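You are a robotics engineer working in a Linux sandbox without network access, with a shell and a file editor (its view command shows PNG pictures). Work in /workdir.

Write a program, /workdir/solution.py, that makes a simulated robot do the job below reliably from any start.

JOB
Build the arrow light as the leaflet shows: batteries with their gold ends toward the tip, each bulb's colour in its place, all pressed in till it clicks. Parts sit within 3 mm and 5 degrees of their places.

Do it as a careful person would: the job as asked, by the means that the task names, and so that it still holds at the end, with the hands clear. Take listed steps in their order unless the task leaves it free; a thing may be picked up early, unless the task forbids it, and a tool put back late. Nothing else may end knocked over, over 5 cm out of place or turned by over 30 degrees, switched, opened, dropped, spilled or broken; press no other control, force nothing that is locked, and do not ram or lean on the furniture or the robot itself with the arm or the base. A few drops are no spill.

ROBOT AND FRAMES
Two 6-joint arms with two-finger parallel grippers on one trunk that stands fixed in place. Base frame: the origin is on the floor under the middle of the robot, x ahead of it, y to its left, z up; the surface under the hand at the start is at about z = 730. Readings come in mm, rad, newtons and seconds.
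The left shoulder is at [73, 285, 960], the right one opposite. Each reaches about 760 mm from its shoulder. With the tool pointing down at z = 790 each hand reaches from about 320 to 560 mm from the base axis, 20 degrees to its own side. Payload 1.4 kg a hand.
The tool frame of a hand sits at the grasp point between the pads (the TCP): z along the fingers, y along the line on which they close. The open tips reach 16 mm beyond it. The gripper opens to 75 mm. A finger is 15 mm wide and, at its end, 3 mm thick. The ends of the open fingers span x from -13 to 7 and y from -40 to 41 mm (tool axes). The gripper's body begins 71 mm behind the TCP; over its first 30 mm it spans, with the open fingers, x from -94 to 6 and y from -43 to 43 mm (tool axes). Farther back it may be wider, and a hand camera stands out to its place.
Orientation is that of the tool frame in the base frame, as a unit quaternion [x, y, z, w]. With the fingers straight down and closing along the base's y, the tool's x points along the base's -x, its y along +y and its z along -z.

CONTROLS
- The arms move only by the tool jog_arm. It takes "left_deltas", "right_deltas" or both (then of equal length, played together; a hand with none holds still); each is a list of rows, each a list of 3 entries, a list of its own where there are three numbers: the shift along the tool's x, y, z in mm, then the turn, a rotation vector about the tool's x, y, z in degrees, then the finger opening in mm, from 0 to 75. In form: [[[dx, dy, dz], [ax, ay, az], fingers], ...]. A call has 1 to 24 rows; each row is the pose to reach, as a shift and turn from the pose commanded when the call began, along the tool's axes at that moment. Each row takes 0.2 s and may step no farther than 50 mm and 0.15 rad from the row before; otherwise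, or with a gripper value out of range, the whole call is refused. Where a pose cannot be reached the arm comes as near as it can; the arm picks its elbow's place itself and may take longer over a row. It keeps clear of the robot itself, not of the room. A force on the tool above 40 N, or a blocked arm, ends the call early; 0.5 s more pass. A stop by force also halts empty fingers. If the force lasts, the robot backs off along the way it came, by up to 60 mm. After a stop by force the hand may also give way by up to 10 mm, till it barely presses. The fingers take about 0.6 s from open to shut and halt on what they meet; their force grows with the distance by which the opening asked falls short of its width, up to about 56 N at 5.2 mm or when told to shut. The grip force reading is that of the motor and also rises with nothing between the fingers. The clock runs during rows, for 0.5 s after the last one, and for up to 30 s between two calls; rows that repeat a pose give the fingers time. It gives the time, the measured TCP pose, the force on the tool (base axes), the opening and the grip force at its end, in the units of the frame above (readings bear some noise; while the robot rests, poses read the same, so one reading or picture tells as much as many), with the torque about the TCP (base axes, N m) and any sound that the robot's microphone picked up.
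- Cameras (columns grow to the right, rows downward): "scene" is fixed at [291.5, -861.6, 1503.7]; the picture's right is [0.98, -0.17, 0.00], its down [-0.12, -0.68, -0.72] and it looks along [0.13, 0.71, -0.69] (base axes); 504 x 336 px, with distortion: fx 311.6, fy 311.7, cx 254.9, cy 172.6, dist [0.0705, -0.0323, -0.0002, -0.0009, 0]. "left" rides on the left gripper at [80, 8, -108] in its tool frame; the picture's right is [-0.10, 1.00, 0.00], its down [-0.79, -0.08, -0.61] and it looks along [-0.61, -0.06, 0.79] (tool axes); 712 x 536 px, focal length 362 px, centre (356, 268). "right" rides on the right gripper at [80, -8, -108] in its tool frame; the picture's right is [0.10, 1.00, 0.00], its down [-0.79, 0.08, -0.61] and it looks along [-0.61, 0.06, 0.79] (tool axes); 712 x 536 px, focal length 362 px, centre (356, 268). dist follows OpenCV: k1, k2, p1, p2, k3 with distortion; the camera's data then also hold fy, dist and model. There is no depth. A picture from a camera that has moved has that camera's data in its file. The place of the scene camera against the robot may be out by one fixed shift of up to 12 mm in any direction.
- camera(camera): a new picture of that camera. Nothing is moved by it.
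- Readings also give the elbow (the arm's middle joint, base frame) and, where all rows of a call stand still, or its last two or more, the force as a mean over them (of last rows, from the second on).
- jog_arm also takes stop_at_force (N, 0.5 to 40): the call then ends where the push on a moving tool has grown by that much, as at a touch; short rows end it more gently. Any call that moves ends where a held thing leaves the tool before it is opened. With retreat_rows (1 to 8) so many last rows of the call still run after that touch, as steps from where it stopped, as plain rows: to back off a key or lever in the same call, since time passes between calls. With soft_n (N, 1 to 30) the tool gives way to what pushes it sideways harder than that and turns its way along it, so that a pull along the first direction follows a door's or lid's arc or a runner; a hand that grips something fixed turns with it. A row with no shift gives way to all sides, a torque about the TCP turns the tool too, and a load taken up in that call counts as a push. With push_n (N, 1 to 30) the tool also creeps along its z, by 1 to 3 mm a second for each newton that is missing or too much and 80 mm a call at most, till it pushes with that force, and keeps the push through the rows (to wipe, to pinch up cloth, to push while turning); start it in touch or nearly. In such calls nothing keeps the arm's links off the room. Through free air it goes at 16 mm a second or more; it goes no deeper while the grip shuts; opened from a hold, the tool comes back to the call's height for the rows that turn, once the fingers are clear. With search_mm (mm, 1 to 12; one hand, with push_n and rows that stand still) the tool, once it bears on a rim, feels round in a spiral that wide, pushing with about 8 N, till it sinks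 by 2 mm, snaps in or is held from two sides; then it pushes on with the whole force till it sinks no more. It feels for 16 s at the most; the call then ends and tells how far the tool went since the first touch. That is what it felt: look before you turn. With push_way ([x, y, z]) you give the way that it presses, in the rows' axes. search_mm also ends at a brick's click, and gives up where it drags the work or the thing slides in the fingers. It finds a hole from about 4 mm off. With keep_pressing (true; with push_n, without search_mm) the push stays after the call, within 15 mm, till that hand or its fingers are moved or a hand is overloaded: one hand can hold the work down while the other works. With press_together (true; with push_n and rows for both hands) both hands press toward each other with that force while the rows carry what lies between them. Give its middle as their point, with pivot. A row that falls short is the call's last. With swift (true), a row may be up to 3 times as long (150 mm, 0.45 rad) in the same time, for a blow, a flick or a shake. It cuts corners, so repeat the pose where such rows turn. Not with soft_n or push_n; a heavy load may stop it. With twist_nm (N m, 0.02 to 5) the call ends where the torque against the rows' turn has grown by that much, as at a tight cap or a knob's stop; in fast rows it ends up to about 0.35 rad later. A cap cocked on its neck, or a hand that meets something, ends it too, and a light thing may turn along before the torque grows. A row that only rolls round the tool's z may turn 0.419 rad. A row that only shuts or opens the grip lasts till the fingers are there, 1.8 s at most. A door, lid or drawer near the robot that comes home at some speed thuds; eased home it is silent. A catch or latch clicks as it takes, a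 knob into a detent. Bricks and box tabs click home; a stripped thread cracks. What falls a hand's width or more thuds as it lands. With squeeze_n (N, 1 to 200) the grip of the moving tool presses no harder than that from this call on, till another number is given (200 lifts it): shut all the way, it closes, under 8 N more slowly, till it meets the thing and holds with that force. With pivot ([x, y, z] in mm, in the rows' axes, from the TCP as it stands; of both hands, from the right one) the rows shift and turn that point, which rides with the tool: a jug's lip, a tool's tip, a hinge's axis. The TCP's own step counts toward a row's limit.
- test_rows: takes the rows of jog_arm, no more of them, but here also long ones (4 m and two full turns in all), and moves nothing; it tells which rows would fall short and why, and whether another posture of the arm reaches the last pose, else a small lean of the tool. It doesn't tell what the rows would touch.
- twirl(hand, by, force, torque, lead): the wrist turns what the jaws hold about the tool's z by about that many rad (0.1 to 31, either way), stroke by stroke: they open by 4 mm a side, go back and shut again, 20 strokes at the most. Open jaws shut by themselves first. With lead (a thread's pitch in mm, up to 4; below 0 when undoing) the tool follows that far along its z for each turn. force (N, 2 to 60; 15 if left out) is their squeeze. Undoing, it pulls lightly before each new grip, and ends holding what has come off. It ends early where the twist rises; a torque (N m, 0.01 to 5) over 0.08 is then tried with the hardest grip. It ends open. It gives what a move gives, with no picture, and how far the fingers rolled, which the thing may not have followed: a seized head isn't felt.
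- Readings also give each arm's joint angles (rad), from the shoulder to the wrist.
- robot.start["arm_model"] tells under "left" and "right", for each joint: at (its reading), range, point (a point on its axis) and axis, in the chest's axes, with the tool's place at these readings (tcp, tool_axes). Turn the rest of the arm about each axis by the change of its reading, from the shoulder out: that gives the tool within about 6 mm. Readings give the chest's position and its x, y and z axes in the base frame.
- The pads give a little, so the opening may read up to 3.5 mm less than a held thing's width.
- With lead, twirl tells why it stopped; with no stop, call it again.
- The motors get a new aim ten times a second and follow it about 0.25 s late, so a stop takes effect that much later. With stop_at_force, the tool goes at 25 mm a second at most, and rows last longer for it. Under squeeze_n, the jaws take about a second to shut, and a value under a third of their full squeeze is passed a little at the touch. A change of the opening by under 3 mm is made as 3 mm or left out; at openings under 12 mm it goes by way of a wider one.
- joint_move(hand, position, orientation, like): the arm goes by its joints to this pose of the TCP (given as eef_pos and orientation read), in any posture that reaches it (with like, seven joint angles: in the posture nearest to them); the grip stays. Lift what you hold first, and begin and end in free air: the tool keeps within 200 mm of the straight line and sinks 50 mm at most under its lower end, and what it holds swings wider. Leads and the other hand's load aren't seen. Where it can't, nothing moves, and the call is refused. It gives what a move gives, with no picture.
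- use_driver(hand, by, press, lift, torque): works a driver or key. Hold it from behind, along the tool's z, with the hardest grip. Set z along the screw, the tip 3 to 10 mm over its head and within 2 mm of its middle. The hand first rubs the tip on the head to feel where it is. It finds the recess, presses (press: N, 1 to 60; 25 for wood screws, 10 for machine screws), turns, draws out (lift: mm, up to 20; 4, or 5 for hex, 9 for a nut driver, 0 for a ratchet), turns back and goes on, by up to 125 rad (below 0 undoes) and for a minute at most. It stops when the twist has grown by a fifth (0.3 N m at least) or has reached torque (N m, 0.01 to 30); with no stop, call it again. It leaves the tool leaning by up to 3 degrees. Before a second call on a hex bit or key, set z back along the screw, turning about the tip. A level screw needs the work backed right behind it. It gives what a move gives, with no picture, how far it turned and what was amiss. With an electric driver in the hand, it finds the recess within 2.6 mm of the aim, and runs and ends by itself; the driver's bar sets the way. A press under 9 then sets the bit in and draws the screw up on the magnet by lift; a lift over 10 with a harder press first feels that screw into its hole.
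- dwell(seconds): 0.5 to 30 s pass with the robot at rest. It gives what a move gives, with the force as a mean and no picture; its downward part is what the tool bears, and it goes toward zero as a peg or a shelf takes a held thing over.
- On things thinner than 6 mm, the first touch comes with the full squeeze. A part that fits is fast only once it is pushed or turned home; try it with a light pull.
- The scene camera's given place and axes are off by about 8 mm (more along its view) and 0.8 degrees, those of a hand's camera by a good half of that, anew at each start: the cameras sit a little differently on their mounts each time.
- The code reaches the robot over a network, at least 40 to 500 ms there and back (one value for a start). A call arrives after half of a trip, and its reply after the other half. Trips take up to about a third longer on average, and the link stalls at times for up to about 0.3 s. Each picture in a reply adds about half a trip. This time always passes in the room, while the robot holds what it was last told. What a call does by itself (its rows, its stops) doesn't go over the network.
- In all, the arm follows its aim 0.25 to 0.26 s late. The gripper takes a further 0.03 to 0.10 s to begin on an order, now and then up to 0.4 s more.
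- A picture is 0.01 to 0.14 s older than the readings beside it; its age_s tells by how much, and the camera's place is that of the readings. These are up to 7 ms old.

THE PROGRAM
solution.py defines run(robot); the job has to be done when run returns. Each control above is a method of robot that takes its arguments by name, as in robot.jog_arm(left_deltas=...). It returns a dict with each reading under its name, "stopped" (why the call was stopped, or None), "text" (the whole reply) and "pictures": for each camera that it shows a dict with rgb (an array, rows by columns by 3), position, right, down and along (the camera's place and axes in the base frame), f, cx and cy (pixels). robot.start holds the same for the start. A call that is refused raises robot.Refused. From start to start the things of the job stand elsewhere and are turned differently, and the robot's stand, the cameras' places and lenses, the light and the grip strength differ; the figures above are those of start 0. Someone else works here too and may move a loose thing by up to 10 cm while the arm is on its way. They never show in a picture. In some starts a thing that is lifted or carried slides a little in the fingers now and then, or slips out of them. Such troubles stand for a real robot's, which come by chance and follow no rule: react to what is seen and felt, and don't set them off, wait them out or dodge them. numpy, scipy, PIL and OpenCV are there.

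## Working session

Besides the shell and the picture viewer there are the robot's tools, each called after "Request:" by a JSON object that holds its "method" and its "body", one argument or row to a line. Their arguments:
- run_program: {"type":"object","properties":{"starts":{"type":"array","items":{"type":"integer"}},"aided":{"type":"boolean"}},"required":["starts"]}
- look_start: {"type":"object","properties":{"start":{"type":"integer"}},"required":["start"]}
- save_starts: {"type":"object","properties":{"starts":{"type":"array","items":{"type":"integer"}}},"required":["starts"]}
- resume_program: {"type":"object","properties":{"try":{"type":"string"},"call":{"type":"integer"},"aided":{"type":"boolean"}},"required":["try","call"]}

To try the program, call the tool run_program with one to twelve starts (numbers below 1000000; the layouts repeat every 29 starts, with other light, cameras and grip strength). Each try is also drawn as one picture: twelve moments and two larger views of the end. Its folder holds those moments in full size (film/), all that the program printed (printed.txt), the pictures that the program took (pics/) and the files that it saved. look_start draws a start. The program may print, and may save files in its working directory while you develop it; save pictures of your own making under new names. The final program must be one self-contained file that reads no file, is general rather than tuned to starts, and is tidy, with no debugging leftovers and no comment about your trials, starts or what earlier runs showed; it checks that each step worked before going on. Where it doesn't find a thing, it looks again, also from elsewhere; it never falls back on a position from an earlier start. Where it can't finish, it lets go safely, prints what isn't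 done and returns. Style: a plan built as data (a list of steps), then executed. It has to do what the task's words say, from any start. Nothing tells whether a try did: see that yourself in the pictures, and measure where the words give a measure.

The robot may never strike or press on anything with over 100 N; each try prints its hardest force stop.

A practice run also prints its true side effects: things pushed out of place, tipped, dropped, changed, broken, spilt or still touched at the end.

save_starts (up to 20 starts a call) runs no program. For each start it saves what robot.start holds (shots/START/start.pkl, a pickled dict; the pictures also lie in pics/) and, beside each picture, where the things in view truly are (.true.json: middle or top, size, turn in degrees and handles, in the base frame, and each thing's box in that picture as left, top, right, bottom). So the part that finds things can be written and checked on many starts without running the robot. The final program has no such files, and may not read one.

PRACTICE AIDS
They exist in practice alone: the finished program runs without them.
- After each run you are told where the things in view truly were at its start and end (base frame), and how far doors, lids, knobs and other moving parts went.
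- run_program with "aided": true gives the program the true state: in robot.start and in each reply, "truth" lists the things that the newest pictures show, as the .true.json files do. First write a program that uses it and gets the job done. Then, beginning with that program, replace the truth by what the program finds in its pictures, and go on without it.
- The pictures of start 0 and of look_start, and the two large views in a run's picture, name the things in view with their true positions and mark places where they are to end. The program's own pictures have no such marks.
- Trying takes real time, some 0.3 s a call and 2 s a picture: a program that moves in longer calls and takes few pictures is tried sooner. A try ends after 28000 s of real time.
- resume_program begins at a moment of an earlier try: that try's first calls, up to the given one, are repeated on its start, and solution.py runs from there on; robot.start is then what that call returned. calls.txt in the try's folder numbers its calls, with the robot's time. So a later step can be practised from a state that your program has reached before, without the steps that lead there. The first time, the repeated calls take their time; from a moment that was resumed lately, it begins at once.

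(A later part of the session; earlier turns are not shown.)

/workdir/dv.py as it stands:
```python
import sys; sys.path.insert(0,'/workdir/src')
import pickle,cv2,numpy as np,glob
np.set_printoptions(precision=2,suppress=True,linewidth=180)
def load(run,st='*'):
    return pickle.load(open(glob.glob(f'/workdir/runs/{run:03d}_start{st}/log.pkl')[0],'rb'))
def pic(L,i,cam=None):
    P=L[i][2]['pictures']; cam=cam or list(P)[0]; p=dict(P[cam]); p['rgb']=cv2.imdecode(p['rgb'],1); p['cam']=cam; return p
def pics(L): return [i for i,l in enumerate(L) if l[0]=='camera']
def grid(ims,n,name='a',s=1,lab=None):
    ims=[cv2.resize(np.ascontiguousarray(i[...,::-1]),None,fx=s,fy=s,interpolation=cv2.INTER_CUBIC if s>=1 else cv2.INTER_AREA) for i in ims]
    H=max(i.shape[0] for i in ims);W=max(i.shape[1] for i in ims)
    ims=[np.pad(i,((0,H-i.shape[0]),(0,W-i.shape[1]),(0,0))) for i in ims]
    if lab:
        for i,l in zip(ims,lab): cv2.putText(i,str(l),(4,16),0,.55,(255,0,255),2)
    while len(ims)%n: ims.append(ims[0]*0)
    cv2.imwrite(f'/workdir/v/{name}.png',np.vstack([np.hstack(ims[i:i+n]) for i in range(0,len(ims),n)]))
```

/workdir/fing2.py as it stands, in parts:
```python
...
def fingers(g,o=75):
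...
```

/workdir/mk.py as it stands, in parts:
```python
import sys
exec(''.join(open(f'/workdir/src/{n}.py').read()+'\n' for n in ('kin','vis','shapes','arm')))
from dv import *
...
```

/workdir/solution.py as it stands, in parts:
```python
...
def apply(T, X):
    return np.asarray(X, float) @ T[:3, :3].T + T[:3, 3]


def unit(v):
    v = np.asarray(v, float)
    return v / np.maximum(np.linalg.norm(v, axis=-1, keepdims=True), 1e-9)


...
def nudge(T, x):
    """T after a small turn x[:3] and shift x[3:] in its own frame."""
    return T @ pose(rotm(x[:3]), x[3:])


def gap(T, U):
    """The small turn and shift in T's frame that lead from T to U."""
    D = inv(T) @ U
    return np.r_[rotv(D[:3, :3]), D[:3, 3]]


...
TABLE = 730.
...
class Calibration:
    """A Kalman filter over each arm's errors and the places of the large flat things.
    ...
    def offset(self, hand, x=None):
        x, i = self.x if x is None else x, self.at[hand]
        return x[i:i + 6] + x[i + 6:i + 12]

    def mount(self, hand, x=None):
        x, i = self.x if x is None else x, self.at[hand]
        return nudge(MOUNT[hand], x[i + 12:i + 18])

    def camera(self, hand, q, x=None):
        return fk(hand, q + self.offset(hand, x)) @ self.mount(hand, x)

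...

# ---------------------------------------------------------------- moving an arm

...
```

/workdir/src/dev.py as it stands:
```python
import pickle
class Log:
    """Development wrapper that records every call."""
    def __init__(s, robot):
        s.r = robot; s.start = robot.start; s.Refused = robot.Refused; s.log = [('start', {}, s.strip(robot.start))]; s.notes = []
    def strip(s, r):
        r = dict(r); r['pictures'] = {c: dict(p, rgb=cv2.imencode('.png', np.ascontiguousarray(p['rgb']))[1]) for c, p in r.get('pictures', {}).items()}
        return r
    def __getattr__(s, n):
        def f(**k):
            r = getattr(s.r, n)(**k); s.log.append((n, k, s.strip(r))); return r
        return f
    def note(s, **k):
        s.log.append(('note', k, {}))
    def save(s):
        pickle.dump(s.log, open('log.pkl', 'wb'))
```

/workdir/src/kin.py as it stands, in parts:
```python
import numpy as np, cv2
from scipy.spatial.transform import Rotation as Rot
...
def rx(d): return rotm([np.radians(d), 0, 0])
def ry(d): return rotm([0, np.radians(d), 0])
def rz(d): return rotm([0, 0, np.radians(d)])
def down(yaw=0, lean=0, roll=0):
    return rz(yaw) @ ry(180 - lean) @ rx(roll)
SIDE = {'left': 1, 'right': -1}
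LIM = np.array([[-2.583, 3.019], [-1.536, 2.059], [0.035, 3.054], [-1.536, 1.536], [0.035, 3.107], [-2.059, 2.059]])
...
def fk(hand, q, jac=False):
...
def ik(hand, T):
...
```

View /workdir/v/a.png

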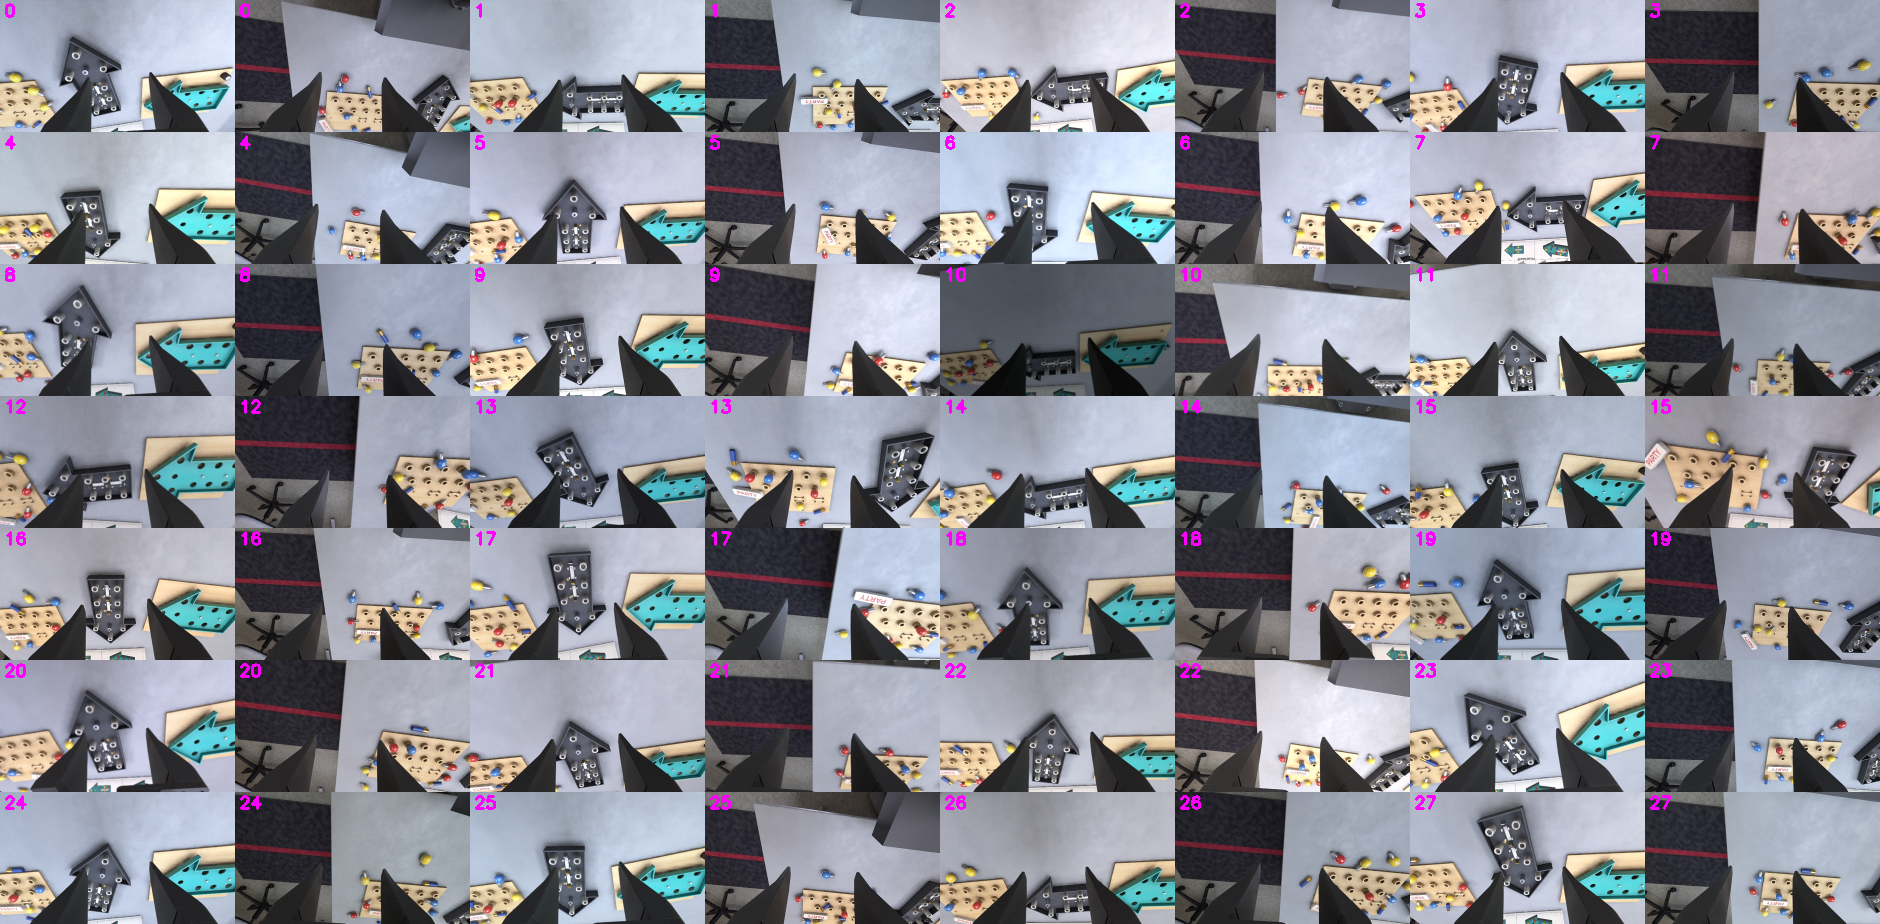

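```bash
cd /workdir && python3 - <<'E'
s=open('src/arm.py').read()
i=s.index('# ---------------------------------------------------------------- moving an arm')
open('src/cal.py','w').write(s[:i].rstrip()+'\n')
E
cat > src/arm.py <<'E'
# ---------------------------------------------------------------- moving an arm

STIFFNESS = np.array([80., 80, 80, 10, 10, 10])
LAG = np.array([8., 20, 15, 22, 17, 14]) / 1000
HAND = np.array([(x, s * y, z) for s in (-1, 1) for x, y, z in
                 [(0, 40, 16), (-96, 50, -68), (10, 66, -66), (-96, 60, -190), (78, 32, -80), (114, 32, -108), (100, 32, -140)]])
CLEAR = TABLE + 85
REST = {'left': pose(down(40), [230, 470, 960]), 'right': pose(down(-40), [230, -470, 960])}


class Failed(Exception):
    """A move or a step did not work out."""


def raised(T, height):
    return pose(T[:3, :3], T[:3, 3] + [0, 0, height])


class Arm:
    """Drives one soft arm by joint angles, leading each joint by the lag that friction causes."""

    def __init__(self, robot, hand, calibration):
        self.robot, self.hand, self.cal = robot, hand, calibration
        self.opening, self.aim, self.sure, self.clicks = 75., None, False, 0
        self.take(robot.start)

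    def take(self, reply):
        self.reply = reply
        read = pose(Rot.from_quat(reply[self.hand + '_orientation']).as_matrix(), reply[self.hand + '_eef_pos'])
        q = ik(self.hand, read)
        self.q = np.delete(reply[self.hand + '_joint angles'], 2) if q is None else q
        self.width, self.force = reply[self.hand + '_gripper_width'], np.array(reply[self.hand + '_ft_force'])

    def at(self, q):
        return fk(self.hand, q + self.cal.offset(self.hand))

    @property
    def pose(self):
        return self.at(self.q)

    def joints(self, T, margin=.1):
        """The joint readings that put the tool at T, or None out of reach."""
        q = ik(self.hand, T)
        if q is None:
            return None
        q = q - self.cal.offset(self.hand)
        return q if (q > LIM[:, 0] + margin).all() and (q < LIM[:, 1] - margin).all() and q[2] > .45 + margin else None

    def sync(self, q=None):
        """Tells the arm an absolute aim, from which later rows count."""
        q = np.clip(self.q if q is None else q, LIM[:, 0] + .06, LIM[:, 1] - .06)
        T = fk(self.hand, q)
        try:
            self.take(self.robot.joint_move(hand=self.hand, position=T[:3, 3].tolist(), like=np.insert(q, 2, 0).tolist(),
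                                            orientation=Rot.from_matrix(T[:3, :3]).as_quat().tolist()))
        except self.robot.Refused:
            self.aim = self.q if self.aim is None else self.aim
            return False
        self.aim, self.sure = q, True
        return True

    def play(self, aims, **options):
        """Sends the joint aims as rows; gives why the arm did not get to their end, or None."""
        path, last = [], self.aim
        for q in aims:
            q = np.clip(q, LIM[:, 0] + .055, LIM[:, 1] - .055)
            step = gap(fk(self.hand, last), fk(self.hand, q))
            n = int(max(np.linalg.norm(step[:3]) / .135, np.linalg.norm(step[3:]) / 44)) + 1
            path += [last + (q - last) * (i + 1) / n for i in range(n)]
            last = q
        while path:
            origin = fk(self.hand, self.aim)
            steps = [gap(origin, fk(self.hand, q)) for q in path[:24]]
            part, path = path[:len(steps)], path[len(steps):]
            rows = [[s[3:].tolist(), np.degrees(s[:3]).tolist(), float(self.opening)] for s in steps]
            self.take(self.robot.jog_arm(**{self.hand + '_deltas': rows}, **options))
            self.aim = part[-1]
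            trouble = self.reply['stopped'] or ('out of reach' if 'out of reach' in self.reply['text'] else None)
            if trouble:
                self.aim, self.sure = self.q, False
                return trouble
        return None

    def follow(self, path, hold=1, **options):
        """Follows joint angles, each joint led in the way that it moves."""
        aims, last, way = [], self.q, np.zeros(6)
        for q in path:
            way = np.where(np.abs(q - last) > 4e-4, np.sign(q - last), way)
            aims.append(q + LAG * way)
            last = q
        return self.play(aims + aims[-1:] * hold, **options)

    def line(self, T, step=25., start=None):
        """Joint angles along the straight way to T."""
        start = self.pose if start is None else start
        d = gap(start, T)
        n = int(max(np.linalg.norm(d[3:]), np.linalg.norm(d[:3]) * 220) / step) + 1
        path = [self.joints(nudge(start, d * (i + 1) / n), .02) for i in range(n)]
        if any(q is None for q in path):
            raise Failed('out of reach')
        return path

    def move(self, T, step=25., hold=1, **options):
        trouble = self.follow(self.line(T, step), hold, **options)
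        if trouble:
            raise Failed(trouble)

    def above(self, q, floor):
        """q, or the joint angles nearby at which the whole hand is higher than floor."""
        T = self.at(q)
        lack = floor - apply(T, HAND)[:, 2].min()
        if lack <= 0:
            return q
        inward = unit([60 - T[0, 3], 300 * SIDE[self.hand] - T[1, 3], 0])
        for back in (0, 10, 20, 40, 60):
            higher = self.joints(pose(T[:3, :3], T[:3, 3] + [0, 0, lack] + back * inward), .03)
            if higher is not None:
                return higher
        raise Failed('out of reach')

    def travel(self, T, floor=CLEAR):
        """Goes up, across and down to T."""
        goal = self.joints(T, .04)
        if goal is None:
            raise Failed('out of reach')
        if not self.sure:
            if self.aim is not None:
                self.play([self.above(self.q, floor)])
            self.sync()
        a, b = self.above(self.q, floor), self.above(goal, floor)
        n = int(max(np.abs(b - a) / [.085, .1, .1, .12, .12, .12])) + 1
        across = [self.above(a + (b - a) * i / n, floor) for i in range(n + 1)]
        trouble = self.follow(across + ([] if b is goal else self.line(T, 20, self.at(b))))
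        if trouble and not (self.sync(b) and not self.follow(self.line(T, 20))):
            raise Failed(trouble)

    def grip(self, opening, squeeze=None, rows=3):
        self.opening = opening
        self.play([self.aim] * rows, **({'squeeze_n': squeeze} if squeeze else {}))

    def load(self, force, point=(0, 0, 0)):
        """The lead of the joints that pushes with force (base axes) at a point of the tool."""
        T, J = fk(self.hand, self.q + self.cal.offset(self.hand), True)
        return J.T @ np.r_[force, np.cross(T[:3, :3] @ point, force)] / 1000 / STIFFNESS

    def viewpoint(self, target, distance, spin=None, unlike=None):
        """A tool pose from which the camera sees target ahead of the fingers.

        spin is the wanted turn of the hand, unlike a direction of view from which to keep away."""
        target, best = np.asarray(target, float), (np.inf, None)
        az = np.degrees(np.arctan2(target[1] - 300 * SIDE[self.hand], target[0] - 60))
        sight, eye = ry(-19)[:, 2], self.cal.mount(self.hand)[:3, 3]
        for lean, roll, turn in itertools.product((-10, 0, 10, 20, 30, 40), (-15, 0, 15), range(-90, 91, 30)):
            R = rz(az) @ ry(-lean) @ rx(roll) @ down(turn)
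            T = pose(R, target - R @ (sight * distance + eye))
            cost = 3 * np.arccos(-(R @ sight)[2]) ** 2
            cost += 0 if spin is None else abs(turn - spin) / 30
            cost += 0 if unlike is None else 8 * max(0, .5 - np.arccos(min(1, R @ sight @ unlike)))
            if cost < best[0] and in_room(T, CLEAR - 10):
                q = self.joints(T, .16)
                if q is not None:
                    best = min(best, (cost + .25 * np.abs(q - self.q).max(), T), key=lambda b: b[0])
        if best[1] is None:
            raise Failed('no place to look from')
        return best[1]


def in_room(T, floor):
    """Whether the hand is above floor, off the robot's stand and short of the leaflet."""
    x, y, z = apply(T, HAND).T
    return z.min() > floor and x.min() > 150 and x.max() < 680
E
sed -i 's/^import numpy as np, cv2$/import itertools\n\nimport cv2\nimport numpy as np/' src/kin.py
cat > b.sh <<'E'
#!/bin/bash
cd /workdir; for f in kin vis shapes cal arm see plan job; do [ -f src/$f.py ] && { cat src/$f.py; echo; echo; }; done > solution.py
cat src/dev.py $1 >> solution.py; python3 -m py_compile solution.py
E
sed -i "s/('kin','vis','shapes','arm'))/('kin','vis','shapes','cal','arm','see','plan','job') if os.path.exists(f'\/workdir\/src\/{n}.py'))/; s/^import sys$/import sys,os/" mk.py
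cat > exp5.py <<'E'
SURVEY = {'left': [(400, 430, 400, -30), (520, 330, 330, 60), (560, 120, 400, -60), (450, 0, 380, 0), (430, 200, 400, -90)],
          'right': [(380, -480, 400, 30), (580, -480, 400, -30), (500, -300, 330, 90), (640, -250, 400, 0), (480, -280, 330, -90), (540, -60, 400, 60), (380, -100, 400, 0)]}
def run(robot):
    np.set_printoptions(precision=1,suppress=True,linewidth=160)
    robot=Log(robot); cal=Calibration(); arms={h:Arm(robot,h,cal) for h in SIDE}
    arms['right'].travel(REST['right'])
    for h in ('left','right'):
        a=arms[h]
        for x,y,d,spin in SURVEY[h]:
            try: a.travel(a.viewpoint([x,y,TABLE],d,spin))
            except Failed as e: print(h,x,y,e); continue
            robot.camera(camera=h)
        if h=='left': a.travel(REST[h])
    robot.note(stage='close')
    parts=[t for t in robot.start['truth'] if 'bulb' in t['name'] and 'board' not in t['name'] or 'batt' in t['name'] or 'plaq' in t['name']]
    for t in parts[::2]:
        un=None
        for k in range(2):
            try:
                T=a.viewpoint(t['centre'],200,None,un); a.travel(T); un=T[:3,:3]@ry(-19)[:,2]; robot.camera(camera=h)
            except Failed as e: print(t['centre'],e)
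    robot.save()
E
./b.sh exp5.py && cat > t1.py <<'E'
exec(open('mk.py').read())
exec(open('exp5.py').read())
class R: start=pickle.load(open('shots/0/start.pkl','rb'))
import time
for h in SIDE:
    a=Arm(R,h,Calibration())
    for x,y,d,spin in SURVEY[h]:
        t=time.time();T=a.viewpoint([x,y,TABLE],d,spin);a.q=a.joints(T);print(h,x,y,T[:3,3],np.degrees(a.q),np.degrees(np.arccos(-(T[:3,:3]@ry(-19)[:,2])[2])).round(),round(time.time()-t,3))
    print(np.degrees(a.joints(REST[h])))
E
python3 t1.py
```

```text
left 400 430 [331.35 348.14 983.25] [  1.53   6.05  99.12  71.45 107.65  -6.75] 27.0 0.013
left 520 330 [475.91 352.66 929.83] [-18.01  34.17  74.75  65.15  73.01  45.29] 19.0 0.011
left 560 120 [433.65 132.34 973.79] [ 36.19  22.77  83.03  59.16 109.97 -43.61] 29.0 0.011
left 450 0 [376.03  46.93 969.59] [38.65 30.94 66.58 72.49 90.19  1.06] 29.0 0.008
left 430 200 [371.14 194.37 998.43] [ 34.52   9.23  94.85  71.58 107.45 -69.95] 11.0 0.011
[-44.23   2.85 106.23  70.92  90.    -4.23]
right 380 -480 [ 288.94 -449.92  989.  ] [-28.63  -0.7  102.58  68.12  90.13 -29.28] 28.0 0.012
right 580 -480 [ 444.4  -474.58  970.54] [-33.49  28.03  74.06  62.18  70.56  15.65] 37.0 0.009
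right 500 -300 [ 456.55 -273.68  930.91] [ 16.79  25.27  89.26  60.31 107.23 -72.67] 11.0 0.009
right 640 -250 [ 499.53 -254.18  967.76] [ 5.99 29.38 70.16 60.47 90.36  1.  ] 39.0 0.008
right 480 -280 [ 453.39 -307.62  933.66] [-14.24  24.34  89.97  60.59  72.75  72.49] 11.0 0.009
right 540 -60 [415.45 -86.73 975.05] [ 42.84  23.9   81.15  59.87 109.94 -43.73] 29.0 0.011
right 380 -100 [ 293.65 -144.65  988.51] [33.54  2.19 99.52 68.29 90.27  1.51] 29.0 0.011
[-44.23   2.85 106.23  70.92  90.    -4.23]
```

Request:
{"method": "run_program", "body": {
  "starts": [0,2,7,10,12,17,23,26],
  "aided": true
}}

```text
start 0: the program ran to its end; ended at 152 s after 58 calls; force stops 0; side effects: none; picture: runs/009_start0/film.png
truly, at the start (base frame, mm): arrow light case middle [418.0, -65.0, 754.0], turned -168.0 degrees; teal arrow face middle [526.0, 248.0, 760.0], turned -87.0 degrees; white party plaque middle [588.0, -533.0, 746.0], turned 26.0 degrees; black switch knob middle [432.0, 371.0, 749.0], turned -87.0 degrees; blue and gold battery middle [611.0, -339.0, 746.0], turned -54.0 degrees; blue and gold battery middle [383.0, -378.0, 742.0], turned -156.0 degrees; red push-in bulb middle [502.0, -550.0, 743.0], turned -61.0 degrees; yellow push-in bulb middle [435.0, -253.0, 752.0], turned -40.0 degrees; blue push-in bulb middle [371.0, -494.0, 741.0], turned 141.0 degrees; red push-in bulb middle [344.0, -481.0, 741.0], turned 77.0 degrees; yellow push-in bulb middle [379.0, -301.0, 741.0], turned -150.0 degrees; blue push-in bulb middle [604.0, -397.0, 750.0], turned -24.0 degrees; red push-in bulb middle [580.0, -155.0, 741.0], turned 61.0 degrees; yellow push-in bulb middle [503.0, -250.0, 750.0], turned 63.0 degrees; blue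 push-in bulb middle [513.0, -441.0, 750.0], turned 43.0 degrees; arrow face board middle [526.0, 250.0, 740.0], turned -87.0 degrees
truly, at the end (base frame, mm): arrow light case middle [418.0, -65.0, 754.0], turned -168.0 degrees; teal arrow face middle [526.0, 248.0, 760.0], turned -87.0 degrees; white party plaque middle [588.0, -533.0, 746.0], turned 26.0 degrees; blue and gold battery middle [611.0, -339.0, 746.0], turned -54.0 degrees; blue and gold battery middle [383.0, -378.0, 742.0], turned -156.0 degrees; red push-in bulb middle [502.0, -550.0, 743.0], turned -61.0 degrees; yellow push-in bulb middle [435.0, -253.0, 752.0], turned -40.0 degrees; blue push-in bulb middle [371.0, -494.0, 741.0], turned 141.0 degrees; red push-in bulb middle [344.0, -481.0, 741.0], turned 77.0 degrees; yellow push-in bulb middle [379.0, -301.0, 741.0], turned -150.0 degrees; blue push-in bulb middle [604.0, -397.0, 750.0], turned -24.0 degrees; red push-in bulb middle [580.0, -155.0, 741.0], turned 61.0 degrees; yellow push-in bulb middle [503.0, -250.0, 750.0], turned 63.0 degrees; blue push-in bulb middle [513.0, -441.0, 750.0], turned 43.0 degrees; bulb board middle [510.0, -395.0, 741.0], turned -90.0 degrees; yellow birthday t-shirt middle [300.0, 519.0, 758.0], its own corners (two of the hem, then the upper outer ends) [[237.0, 537.0, 732.0], [266.0, 450.0, 732.0], [296.0, 423.0, 731.0], [256.0, 601.0, 731.0]], the middle of its top edge [400.0, 498.0, 732.0], 20% lying open

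start 2: the program ran to its end; ended at 134 s after 59 calls; force stops 0; side effects: none; picture: runs/009_start2/film.png
truly, at the start (base frame, mm): arrow light case middle [477.0, 39.0, 754.0], turned -86.0 degrees; teal arrow face middle [495.0, 372.0, 760.0], turned -83.0 degrees; white party plaque middle [540.0, -380.0, 746.0], turned -90.0 degrees; black switch knob middle [392.0, 488.0, 749.0], turned -83.0 degrees; blue and gold battery middle [569.0, -220.0, 746.0], turned 84.0 degrees; blue and gold battery middle [550.0, -157.0, 746.0], turned 3.0 degrees; red push-in bulb middle [496.0, -540.0, 741.0], turned -158.0 degrees; yellow push-in bulb middle [475.0, -140.0, 743.0], turned 59.0 degrees; blue push-in bulb middle [391.0, -143.0, 741.0], turned -18.0 degrees; red push-in bulb middle [638.0, -222.0, 744.0], turned -60.0 degrees; yellow push-in bulb middle [603.0, -324.0, 750.0], turned 130.0 degrees; blue push-in bulb middle [384.0, -262.0, 743.0], turned -128.0 degrees; red push-in bulb middle [457.0, -456.0, 741.0], turned -121.0 degrees; yellow push-in bulb middle [631.0, -112.0, 741.0], turned -73.0 degrees; blue push-in bulb middle [430.0, -350.0, 762.0], turned -90.0 degrees; bulb board middle [510.0, -295.0, 741.0], turned -90.0 degrees
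truly, at the end (base frame, mm): arrow light case middle [477.0, 39.0, 754.0], turned -86.0 degrees; teal arrow face middle [495.0, 372.0, 760.0], turned -83.0 degrees; white party plaque middle [540.0, -380.0, 746.0], turned -90.0 degrees; black switch knob middle [392.0, 488.0, 749.0], turned -83.0 degrees; blue and gold battery middle [569.0, -220.0, 746.0], turned 84.0 degrees; blue and gold battery middle [550.0, -157.0, 746.0], turned 3.0 degrees; red push-in bulb middle [496.0, -540.0, 741.0], turned -158.0 degrees; yellow push-in bulb middle [475.0, -140.0, 743.0], turned 59.0 degrees; blue push-in bulb middle [391.0, -143.0, 741.0], turned -18.0 degrees; red push-in bulb middle [638.0, -222.0, 744.0], turned -60.0 degrees; yellow push-in bulb middle [603.0, -324.0, 750.0], turned 130.0 degrees; blue push-in bulb middle [384.0, -262.0, 743.0], turned -128.0 degrees; red push-in bulb middle [457.0, -456.0, 741.0], turned -121.0 degrees; yellow push-in bulb middle [631.0, -112.0, 741.0], turned -73.0 degrees; blue push-in bulb middle [430.0, -350.0, 762.0], turned -90.0 degrees; arrow light leaflet middle [795.0, -50.0, 863.0], turned -83.0 degrees

start 7: the program ran to its end; ended at 107 s after 54 calls; force stops 0; side effects: none; picture: runs/009_start7/film.png
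truly, at the start (base frame, mm): arrow light case middle [500.0, 180.0, 754.0], turned -90.0 degrees; teal arrow face middle [490.0, 493.0, 760.0], turned -86.0 degrees; white party plaque middle [543.0, -231.0, 746.0], turned -89.0 degrees; black switch knob middle [393.0, 614.0, 749.0], turned -86.0 degrees; blue and gold battery middle [665.0, -86.0, 737.0], turned 43.0 degrees; blue and gold battery middle [571.0, 20.0, 737.0], turned 177.0 degrees; red push-in bulb middle [424.0, -334.0, 741.0], turned -81.0 degrees; yellow push-in bulb middle [472.0, 35.0, 741.0], turned 71.0 degrees; blue push-in bulb middle [485.0, -229.0, 762.0], turned -89.0 degrees; red push-in bulb middle [484.0, -119.0, 762.0], turned -89.0 degrees; yellow push-in bulb middle [593.0, -113.0, 750.0], turned -155.0 degrees; blue push-in bulb middle [399.0, -111.0, 750.0], turned 118.0 degrees; red push-in bulb middle [591.0, -209.0, 750.0], turned -61.0 degrees; yellow push-in bulb middle [387.0, -40.0, 743.0], turned -129.0 degrees; blue push-in bulb middle [585.0, -271.0, 750.0], turned 151.0 degrees; bulb board middle [512.0, -146.0, 741.0], turned -89.0 degrees
truly, at the end (base frame, mm): arrow light case middle [500.0, 180.0, 754.0], turned -90.0 degrees; teal arrow face middle [490.0, 493.0, 760.0], turned -86.0 degrees; black switch knob middle [393.0, 614.0, 749.0], turned -86.0 degrees; blue and gold battery middle [665.0, -86.0, 737.0], turned 43.0 degrees; blue and gold battery middle [571.0, 20.0, 737.0], turned 177.0 degrees; yellow push-in bulb middle [472.0, 35.0, 741.0], turned 71.0 degrees; red push-in bulb middle [484.0, -119.0, 762.0], turned -89.0 degrees; blue push-in bulb middle [398.0, -111.0, 750.0], turned 119.0 degrees; yellow push-in bulb middle [387.0,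 -40.0, 743.0], turned -129.0 degrees; blue push-in bulb middle [585.0, -271.0, 750.0], turned 151.0 degrees; bulb board middle [512.0, -146.0, 741.0], turned -89.0 degrees; arrow face board middle [489.0, 495.0, 740.0], turned -86.0 degrees; yellow birthday t-shirt middle [300.0, 769.0, 758.0], its own corners (two of the hem, then the upper outer ends) [[237.0, 787.0, 732.0], [266.0, 700.0, 732.0], [296.0, 673.0, 731.0], [256.0, 851.0, 731.0]], the middle of its top edge [400.0, 748.0, 732.0], 20% lying open; arrow light leaflet middle [777.0, 137.0, 863.0], turned -88.0 degrees
[571.0, 20.0, 737.0] no place to look from
[571.0, 20.0, 737.0] no place to look from

start 10: the program ran to its end; ended at 103 s after 50 calls; force stops 0; side effects: none; picture: runs/009_start10/film.png
truly, at the start (base frame, mm): arrow light case middle [556.0, -63.0, 754.0], turned -91.0 degrees; teal arrow face middle [533.0, 246.0, 760.0], turned -90.0 degrees; white party plaque middle [652.0, -395.0, 746.0], turned -109.0 degrees; black switch knob middle [523.0, 419.0, 740.0], turned 88.0 degrees; blue and gold battery middle [563.0, -404.0, 746.0], turned -179.0 degrees; blue and gold battery middle [433.0, -493.0, 737.0], turned 72.0 degrees; red push-in bulb middle [565.0, -472.0, 750.0], turned -127.0 degrees; yellow push-in bulb middle [553.0, -526.0, 750.0], turned 176.0 degrees; blue push-in bulb middle [639.0, -501.0, 750.0], turned -110.0 degrees; red push-in bulb middle [532.0, -368.0, 762.0], turned -90.0 degrees; yellow push-in bulb middle [419.0, -248.0, 741.0], turned 179.0 degrees; blue push-in bulb middle [480.0, -340.0, 762.0], turned -90.0 degrees; red push-in bulb middle [515.0, -272.0, 750.0], turned 19.0 degrees; yellow push-in bulb middle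 [633.0, -577.0, 741.0], turned -62.0 degrees; blue push-in bulb middle [648.0, -250.0, 750.0], turned -10.0 degrees; bulb board middle [560.0, -395.0, 741.0], turned -90.0 degrees
truly, at the end (base frame, mm): arrow light case middle [556.0, -63.0, 754.0], turned -91.0 degrees; teal arrow face middle [533.0, 246.0, 760.0], turned -90.0 degrees; white party plaque middle [652.0, -395.0, 746.0], turned -109.0 degrees; black switch knob middle [523.0, 419.0, 740.0], turned 88.0 degrees; red push-in bulb middle [532.0, -368.0, 762.0], turned -90.0 degrees; yellow push-in bulb middle [419.0, -248.0, 741.0], turned 179.0 degrees; blue push-in bulb middle [480.0, -340.0, 762.0], turned -90.0 degrees; red push-in bulb middle [515.0, -272.0, 750.0], turned 19.0 degrees; yellow push-in bulb middle [633.0, -577.0, 741.0], turned -62.0 degrees; blue push-in bulb middle [648.0, -250.0, 750.0], turned -10.0 degrees; bulb board middle [560.0, -395.0, 741.0], turned -90.0 degrees; yellow birthday t-shirt middle [350.0, 519.0, 758.0], its own corners (two of the hem, then the upper outer ends) [[287.0, 537.0, 732.0], [316.0, 450.0, 732.0], [346.0, 423.0, 731.0], [306.0, 601.0, 731.0]], the middle of its top edge [450.0, 498.0, 732.0], 20% lying open; arrow light leaflet middle [843.0, -94.0, 863.0], turned -92.0 degrees; arrow face board middle [533.0, 249.0, 740.0], turned -90.0 degrees
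[433.0, -493.0, 737.0] no place to look from
[433.0, -493.0, 737.0] no place to look from
[633.0, -577.0, 741.0] no place to look from
[633.0, -577.0, 741.0] no place to look from

start 12: the program ran to its end; ended at 130 s after 57 calls; force stops 0; side effects: none; picture: runs/009_start12/film.png
truly, at the start (base frame, mm): arrow light case middle [500.0, 81.0, 754.0], turned -90.0 degrees; teal arrow face middle [493.0, 406.0, 760.0], turned -94.0 degrees; white party plaque middle [630.0, -308.0, 744.0], turned -121.0 degrees; black switch knob middle [416.0, 540.0, 749.0], turned -94.0 degrees; blue and gold battery middle [534.0, -326.0, 746.0], turned -33.0 degrees; blue and gold battery middle [629.0, -222.0, 744.0], turned 175.0 degrees; red push-in bulb middle [592.0, -168.0, 750.0], turned 111.0 degrees; yellow push-in bulb middle [377.0, -150.0, 741.0], turned -149.0 degrees; blue push-in bulb middle [543.0, -56.0, 741.0], turned 33.0 degrees; red push-in bulb middle [533.0, -397.0, 744.0], turned -16.0 degrees; yellow push-in bulb middle [469.0, -369.0, 750.0], turned 32.0 degrees; blue push-in bulb middle [430.0, -190.0, 762.0], turned -90.0 degrees; red push-in bulb middle [487.0, -109.0, 750.0], turned 96.0 degrees; yellow push-in bulb middle [388.0, -88.0, 743.0], turned 136.0 degrees; blue push-in bulb middle [400.0, -274.0, 750.0], turned 155.0 degrees; arrow face board middle [494.0, 408.0, 740.0], turned -94.0 degrees
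truly, at the end (base frame, mm): arrow light case middle [500.0, 81.0, 754.0], turned -90.0 degrees; teal arrow face middle [493.0, 406.0, 760.0], turned -94.0 degrees; white party plaque middle [630.0, -308.0, 744.0], turned -121.0 degrees; black switch knob middle [416.0, 540.0, 749.0], turned -94.0 degrees; blue and gold battery middle [534.0, -326.0, 746.0], turned -33.0 degrees; blue and gold battery middle [629.0, -222.0, 744.0], turned 175.0 degrees; red push-in bulb middle [592.0, -168.0, 750.0], turned 111.0 degrees; yellow push-in bulb middle [377.0, -150.0, 741.0], turned -149.0 degrees; blue push-in bulb middle [543.0, -56.0, 741.0], turned 33.0 degrees; red push-in bulb middle [533.0, -397.0, 744.0], turned -16.0 degrees; yellow push-in bulb middle [469.0, -369.0, 750.0], turned 32.0 degrees; blue push-in bulb middle [430.0, -190.0, 762.0], turned -90.0 degrees; red push-in bulb middle [487.0, -109.0, 750.0], turned 96.0 degrees; yellow push-in bulb middle [388.0, -88.0, 743.0], turned 136.0 degrees; blue push-in bulb middle [400.0, -274.0, 750.0], turned 155.0 degrees; bulb board middle [510.0, -245.0, 741.0], turned -90.0 degrees

start 17: the program ran to its end; ended at 128 s after 58 calls; force stops 0; side effects: none; picture: runs/009_start17/film.png
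truly, at the start (base frame, mm): arrow light case middle [415.0, 78.0, 754.0], turned -5.0 degrees; teal arrow face middle [482.0, 382.0, 760.0], turned -99.0 degrees; white party plaque middle [396.0, -403.0, 744.0], turned -92.0 degrees; black switch knob middle [415.0, 521.0, 749.0], turned -99.0 degrees; blue and gold battery middle [515.0, -150.0, 746.0], turned -92.0 degrees; blue and gold battery middle [389.0, -140.0, 743.0], turned -163.0 degrees; red push-in bulb middle [447.0, -403.0, 743.0], turned -133.0 degrees; yellow push-in bulb middle [565.0, -462.0, 741.0], turned 53.0 degrees; blue push-in bulb middle [598.0, -151.0, 750.0], turned -143.0 degrees; red push-in bulb middle [481.0, -220.0, 762.0], turned -91.0 degrees; yellow push-in bulb middle [597.0, -237.0, 752.0], turned -157.0 degrees; blue push-in bulb middle [632.0, -365.0, 745.0], turned 1.0 degrees; red push-in bulb middle [558.0, -284.0, 751.0], turned 149.0 degrees; yellow push-in bulb middle [324.0, -195.0, 741.0], turned -22.0 degrees; blue push-in bulb middle [371.0, -288.0, 741.0], turned -153.0 degrees; arrow face board middle [483.0, 384.0, 740.0], turned -99.0 degrees
truly, at the end (base frame, mm): arrow light case middle [415.0, 78.0, 754.0], turned -5.0 degrees; teal arrow face middle [482.0, 382.0, 760.0], turned -99.0 degrees; white party plaque middle [396.0, -403.0, 744.0], turned -92.0 degrees; black switch knob middle [415.0, 521.0, 749.0], turned -99.0 degrees; blue and gold battery middle [515.0, -150.0, 746.0], turned -92.0 degrees; blue and gold battery middle [389.0, -140.0, 743.0], turned -163.0 degrees; red push-in bulb middle [447.0, -403.0, 743.0], turned -133.0 degrees; yellow push-in bulb middle [565.0, -462.0, 741.0], turned 53.0 degrees; blue push-in bulb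 middle [598.0, -151.0, 750.0], turned -143.0 degrees; red push-in bulb middle [481.0, -220.0, 762.0], turned -91.0 degrees; yellow push-in bulb middle [597.0, -237.0, 752.0], turned -157.0 degrees; blue push-in bulb middle [646.0, -283.0, 741.0], turned 49.0 degrees; red push-in bulb middle [558.0, -284.0, 751.0], turned 149.0 degrees; yellow push-in bulb middle [324.0, -195.0, 741.0], turned -22.0 degrees; blue push-in bulb middle [371.0, -288.0, 741.0], turned -153.0 degrees; bulb board middle [509.0, -248.0, 741.0], turned -91.0 degrees

start 23: the program ran to its end; ended at 117 s after 58 calls; force stops 0; side effects: none; picture: runs/009_start23/film.png
truly, at the start (base frame, mm): arrow light case middle [462.0, 93.0, 754.0], turned -159.0 degrees; teal arrow face middle [501.0, 430.0, 760.0], turned -79.0 degrees; white party plaque middle [540.0, -330.0, 746.0], turned -90.0 degrees; black switch knob middle [390.0, 538.0, 749.0], turned -79.0 degrees; blue and gold battery middle [506.0, -174.0, 746.0], turned -145.0 degrees; blue and gold battery middle [612.0, -379.0, 746.0], turned -179.0 degrees; red push-in bulb middle [430.0, -355.0, 762.0], turned -90.0 degrees; yellow push-in bulb middle [472.0, -117.0, 750.0], turned 43.0 degrees; blue push-in bulb middle [377.0, -200.0, 741.0], turned 131.0 degrees; red push-in bulb middle [333.0, -151.0, 741.0], turned 39.0 degrees; yellow push-in bulb middle [600.0, -249.0, 750.0], turned 95.0 degrees; blue push-in bulb middle [438.0, -438.0, 741.0], turned -44.0 degrees; red push-in bulb middle [580.0, -159.0, 750.0], turned 102.0 degrees; yellow push-in bulb middle [622.0, -58.0, 741.0], turned 21.0 degrees; blue push-in bulb middle [584.0, -321.0, 750.0], turned -180.0 degrees; arrow face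 board middle [501.0, 432.0, 740.0], turned -79.0 degrees
truly, at the end (base frame, mm): arrow light case middle [462.0, 93.0, 754.0], turned -159.0 degrees; teal arrow face middle [501.0, 430.0, 760.0], turned -79.0 degrees; white party plaque middle [540.0, -330.0, 746.0], turned -90.0 degrees; black switch knob middle [390.0, 538.0, 749.0], turned -79.0 degrees; blue and gold battery middle [612.0, -379.0, 746.0], turned -179.0 degrees; red push-in bulb middle [430.0, -355.0, 762.0], turned -90.0 degrees; yellow push-in bulb middle [472.0, -117.0, 750.0], turned 43.0 degrees; red push-in bulb middle [333.0, -151.0, 741.0], turned 39.0 degrees; yellow push-in bulb middle [600.0, -249.0, 750.0], turned 95.0 degrees; blue push-in bulb middle [438.0, -438.0, 741.0], turned -44.0 degrees; red push-in bulb middle [580.0, -159.0, 750.0], turned 102.0 degrees; yellow push-in bulb middle [622.0, -58.0, 741.0], turned 21.0 degrees; blue push-in bulb middle [584.0, -321.0, 750.0], turned -180.0 degrees; bulb board middle [510.0, -245.0, 741.0], turned -90.0 degrees; arrow light leaflet middle [778.0, 76.0, 863.0], turned -94.0 degrees; yellow birthday t-shirt middle [300.0, 669.0, 758.0], its own corners (two of the hem, then the upper outer ends) [[237.0, 687.0, 732.0], [266.0, 600.0, 732.0], [296.0, 573.0, 731.0], [256.0, 751.0, 731.0]], the middle of its top edge [400.0, 648.0, 732.0], 20% lying open

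start 26: the program ran to its end; ended at 126 s after 59 calls; force stops 0; side effects: none; picture: runs/009_start26/film.png
truly, at the start (base frame, mm): arrow light case middle [511.0, 41.0, 754.0], turned -89.0 degrees; teal arrow face middle [498.0, 355.0, 760.0], turned -93.0 degrees; white party plaque middle [601.0, -392.0, 746.0], turned 60.0 degrees; black switch knob middle [418.0, 487.0, 749.0], turned -93.0 degrees; blue and gold battery middle [469.0, -485.0, 737.0], turned 146.0 degrees; blue and gold battery middle [571.0, -155.0, 746.0], turned -177.0 degrees; red push-in bulb middle [365.0, -408.0, 741.0], turned 138.0 degrees; yellow push-in bulb middle [449.0, -121.0, 741.0], turned 28.0 degrees; blue push-in bulb middle [482.0, -378.0, 762.0], turned -90.0 degrees; red push-in bulb middle [482.0, -268.0, 762.0], turned -90.0 degrees; yellow push-in bulb middle [353.0, -244.0, 741.0], turned 132.0 degrees; blue push-in bulb middle [605.0, -223.0, 750.0], turned -66.0 degrees; red push-in bulb middle [595.0, -280.0, 750.0], turned -64.0 degrees; yellow push-in bulb middle [382.0, -324.0, 743.0], turned -129.0 degrees; blue push-in bulb middle [501.0, -167.0, 750.0], turned -167.0 degrees; bulb board middle [510.0, -295.0, 741.0], turned -90.0 degrees
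truly, at the end (base frame, mm): arrow light case middle [511.0, 41.0, 754.0], turned -89.0 degrees; teal arrow face middle [498.0, 355.0, 760.0], turned -93.0 degrees; white party plaque middle [601.0, -392.0, 746.0], turned 60.0 degrees; black switch knob middle [418.0, 487.0, 749.0], turned -93.0 degrees; blue and gold battery middle [571.0, -155.0, 746.0], turned -177.0 degrees; red push-in bulb middle [365.0, -408.0, 741.0], turned 138.0 degrees; yellow push-in bulb middle [449.0, -121.0, 741.0], turned 28.0 degrees; blue push-in bulb middle [482.0, -378.0, 762.0], turned -90.0 degrees; red push-in bulb middle [482.0, -268.0, 762.0], turned -90.0 degrees; yellow push-in bulb middle [353.0, -244.0, 741.0], turned 132.0 degrees; blue push-in bulb middle [605.0, -223.0, 750.0], turned -66.0 degrees; red push-in bulb middle [595.0, -280.0, 750.0], turned -64.0 degrees; yellow push-in bulb middle [382.0, -324.0, 743.0], turned -129.0 degrees; blue push-in bulb middle [501.0, -167.0, 750.0], turned -167.0 degrees; bulb board middle [510.0, -295.0, 741.0], turned -90.0 degrees; yellow birthday t-shirt middle [300.0, 619.0, 758.0], its own corners (two of the hem, then the upper outer ends) [[237.0, 637.0, 732.0], [266.0, 550.0, 732.0], [296.0, 523.0, 731.0], [256.0, 701.0, 731.0]], the middle of its top edge [400.0, 598.0, 732.0], 20% lying open
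```

```bash
cd /workdir && cat fing2.py | head -50; python3 -c "
from dv import *
L=load(9,12);I=pics(L);print(I)
grid([pic(L,i)['rgb'][:450] for i in I[:20]],5,'a',.54,I[:20])
"
```

```text
exec(open('mk.py').read())
MOUNT={'left':pose(rotm(np.radians([-28.45,-31.35,91.75])),[79.4,7.9,-108.2]),'right':pose(rotm(np.radians([-30.56,-27.71,81.07])),[79.7,-7.9,-106.8])}
ERR={(1,'left'):[-.18,.01,.1,-4.58,-3.22,-3.87],(1,'right'):[.66,-.15,.01,-3.66,-.92,-1.93],(5,'left'):[-.25,.05,.04,0,-5.12,6.89],(5,'right'):[-.45,.28,.33,-5.24,-.91,1.45],(15,'left'):[0,.15,.21,-3.31,-.9,-1.22],(15,'right'):[.28,-.04,-.06,-1.18,1.96,1.11]}
ZI=[15.5,10,5,0,-8,-18,-28,-40];ZO=[14,5,-5,-12,-20,-28,-36]
def fingers(g,o=75):
    S=Shape()
    for s in (-1,1):
        A=[(6.3,s*o/2,15.5)]+[(g[f'i{k}'],s*o/2,z) for k,z in enumerate(ZI)]
        for a,b in zip(A,A[1:]): S.line(a,b,[0,-s,0],GREY,np.linalg.norm(np.subtract(a,b))/4)
        A=[(6.3,s*(o/2+g[f'o{k}']),z) for k,z in enumerate(ZO)]
        for a,b in zip(A,A[1:]): S.line(a,b,[0,s,0],GREY,np.linalg.norm(np.subtract(a,b))/4)
        S.line((6.3,s*(o/2+.6),g['zt']),(6.3,s*(o/2+2.2),g['zt']),[0,0,1],GREY,.5)
    return S
g=dict(zt=15,i0=-4.5,i1=-10,i2=-14,i3=-18.3,i4=-23,i5=-28,i6=-31.4,i7=-35,o0=2.8,o1=4.4,o2=6.2,o3=7.8,o4=10.6,o5=13.8,o6=18)
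V=[];Ts=[]
for st in (1,5,15):
  L=load(7,st);I=pics(L)
  for h,k0 in (('left',0),('right',37)):
    e=np.array(ERR[st,h]);M=nudge(MOUNT[h],np.r_[np.radians(e[:3]),e[3:]]);p=pic(L,I[k0]);p['rgb']=np.percentile([pic(L,I[k0+k])['rgb'] for k in range(6,37)],85,axis=0).astype(np.uint8)
    v=View(p);T,sh,n,H=fit([(v,np.eye(4))],fingers(g),inv(M),spread(.1,4));V.append(v);Ts.append(T);print(sh,gap(M,inv(T))*[57,57,57,1,1,1])
g,Ts2=shapefit(fingers,g,V,Ts,(3,3,2,2,2),fix=('i0','i3','i6','o1','o4'))
for a,b in zip(Ts,Ts2): print(gap(a,b)*[57,57,57,1,1,1])
# bulb
L=load(6);ZG=[-5,-2,1,4,7,10,13,16,19,21,22.7,23.5]
def bulb(g,ch): return Body([(lathe([(g[f'r{k}'],z) for k,z in enumerate(ZG)]),ch,1),(lathe([(g['rs']-1.2,-23.5),(g['rs'],-22.3),(g['rs'],-5)]),ANY,0)])
g=dict(rs=5.6,**{f'r{k}':r for k,r in enumerate([8,10.3,12,12.8,13,12.9,12.2,10.7,8.5,6.2,3.5,.5])})
def bpose(c,yaw,tilt,a): return pose(rz(a)@ry(tilt),c)
ims=[]
for i,c,ch in ((73,[364,-509,741],BLUE),(76,[364,-509,741],BLUE),(67,[355,-279,741],YELLOW),(70,[355,-279,741],YELLOW),(64,[355,-279,741],YELLOW),(49,[485,-501,743],RED)):
    v=View(pic(L,i));rough_mask(v);best=None
    for a in range(0,360,20):
        T,sh,n,H=fit([(v,v.read)],bulb(g,ch),bpose(c,0,75,a),spread(15,6),(14,14,10,8,5,5,3,3,2,2))
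        if best is None or n>best[1]: best=(T,n,sh)
    T=inv(v.read)@best[0];print(i,best[1:],best[0][:3,3],np.degrees(np.arccos(best[0][2,2])))
    u=v.pixels(T[:3,3]).astype(int)*5;im=draw(v,bulb(g,ch),T,s=5,col=(0,255,0));ims.append(im[max(0,u[1]-280):u[1]+280,u[0]-250:u[0]+250])
grid(ims,3)
[5, 7, 10, 12, 14, 18, 20, 23, 25, 27, 30, 32, 35, 37, 39, 41, 43, 45, 47, 50, 52, 54, 56, 58]
```

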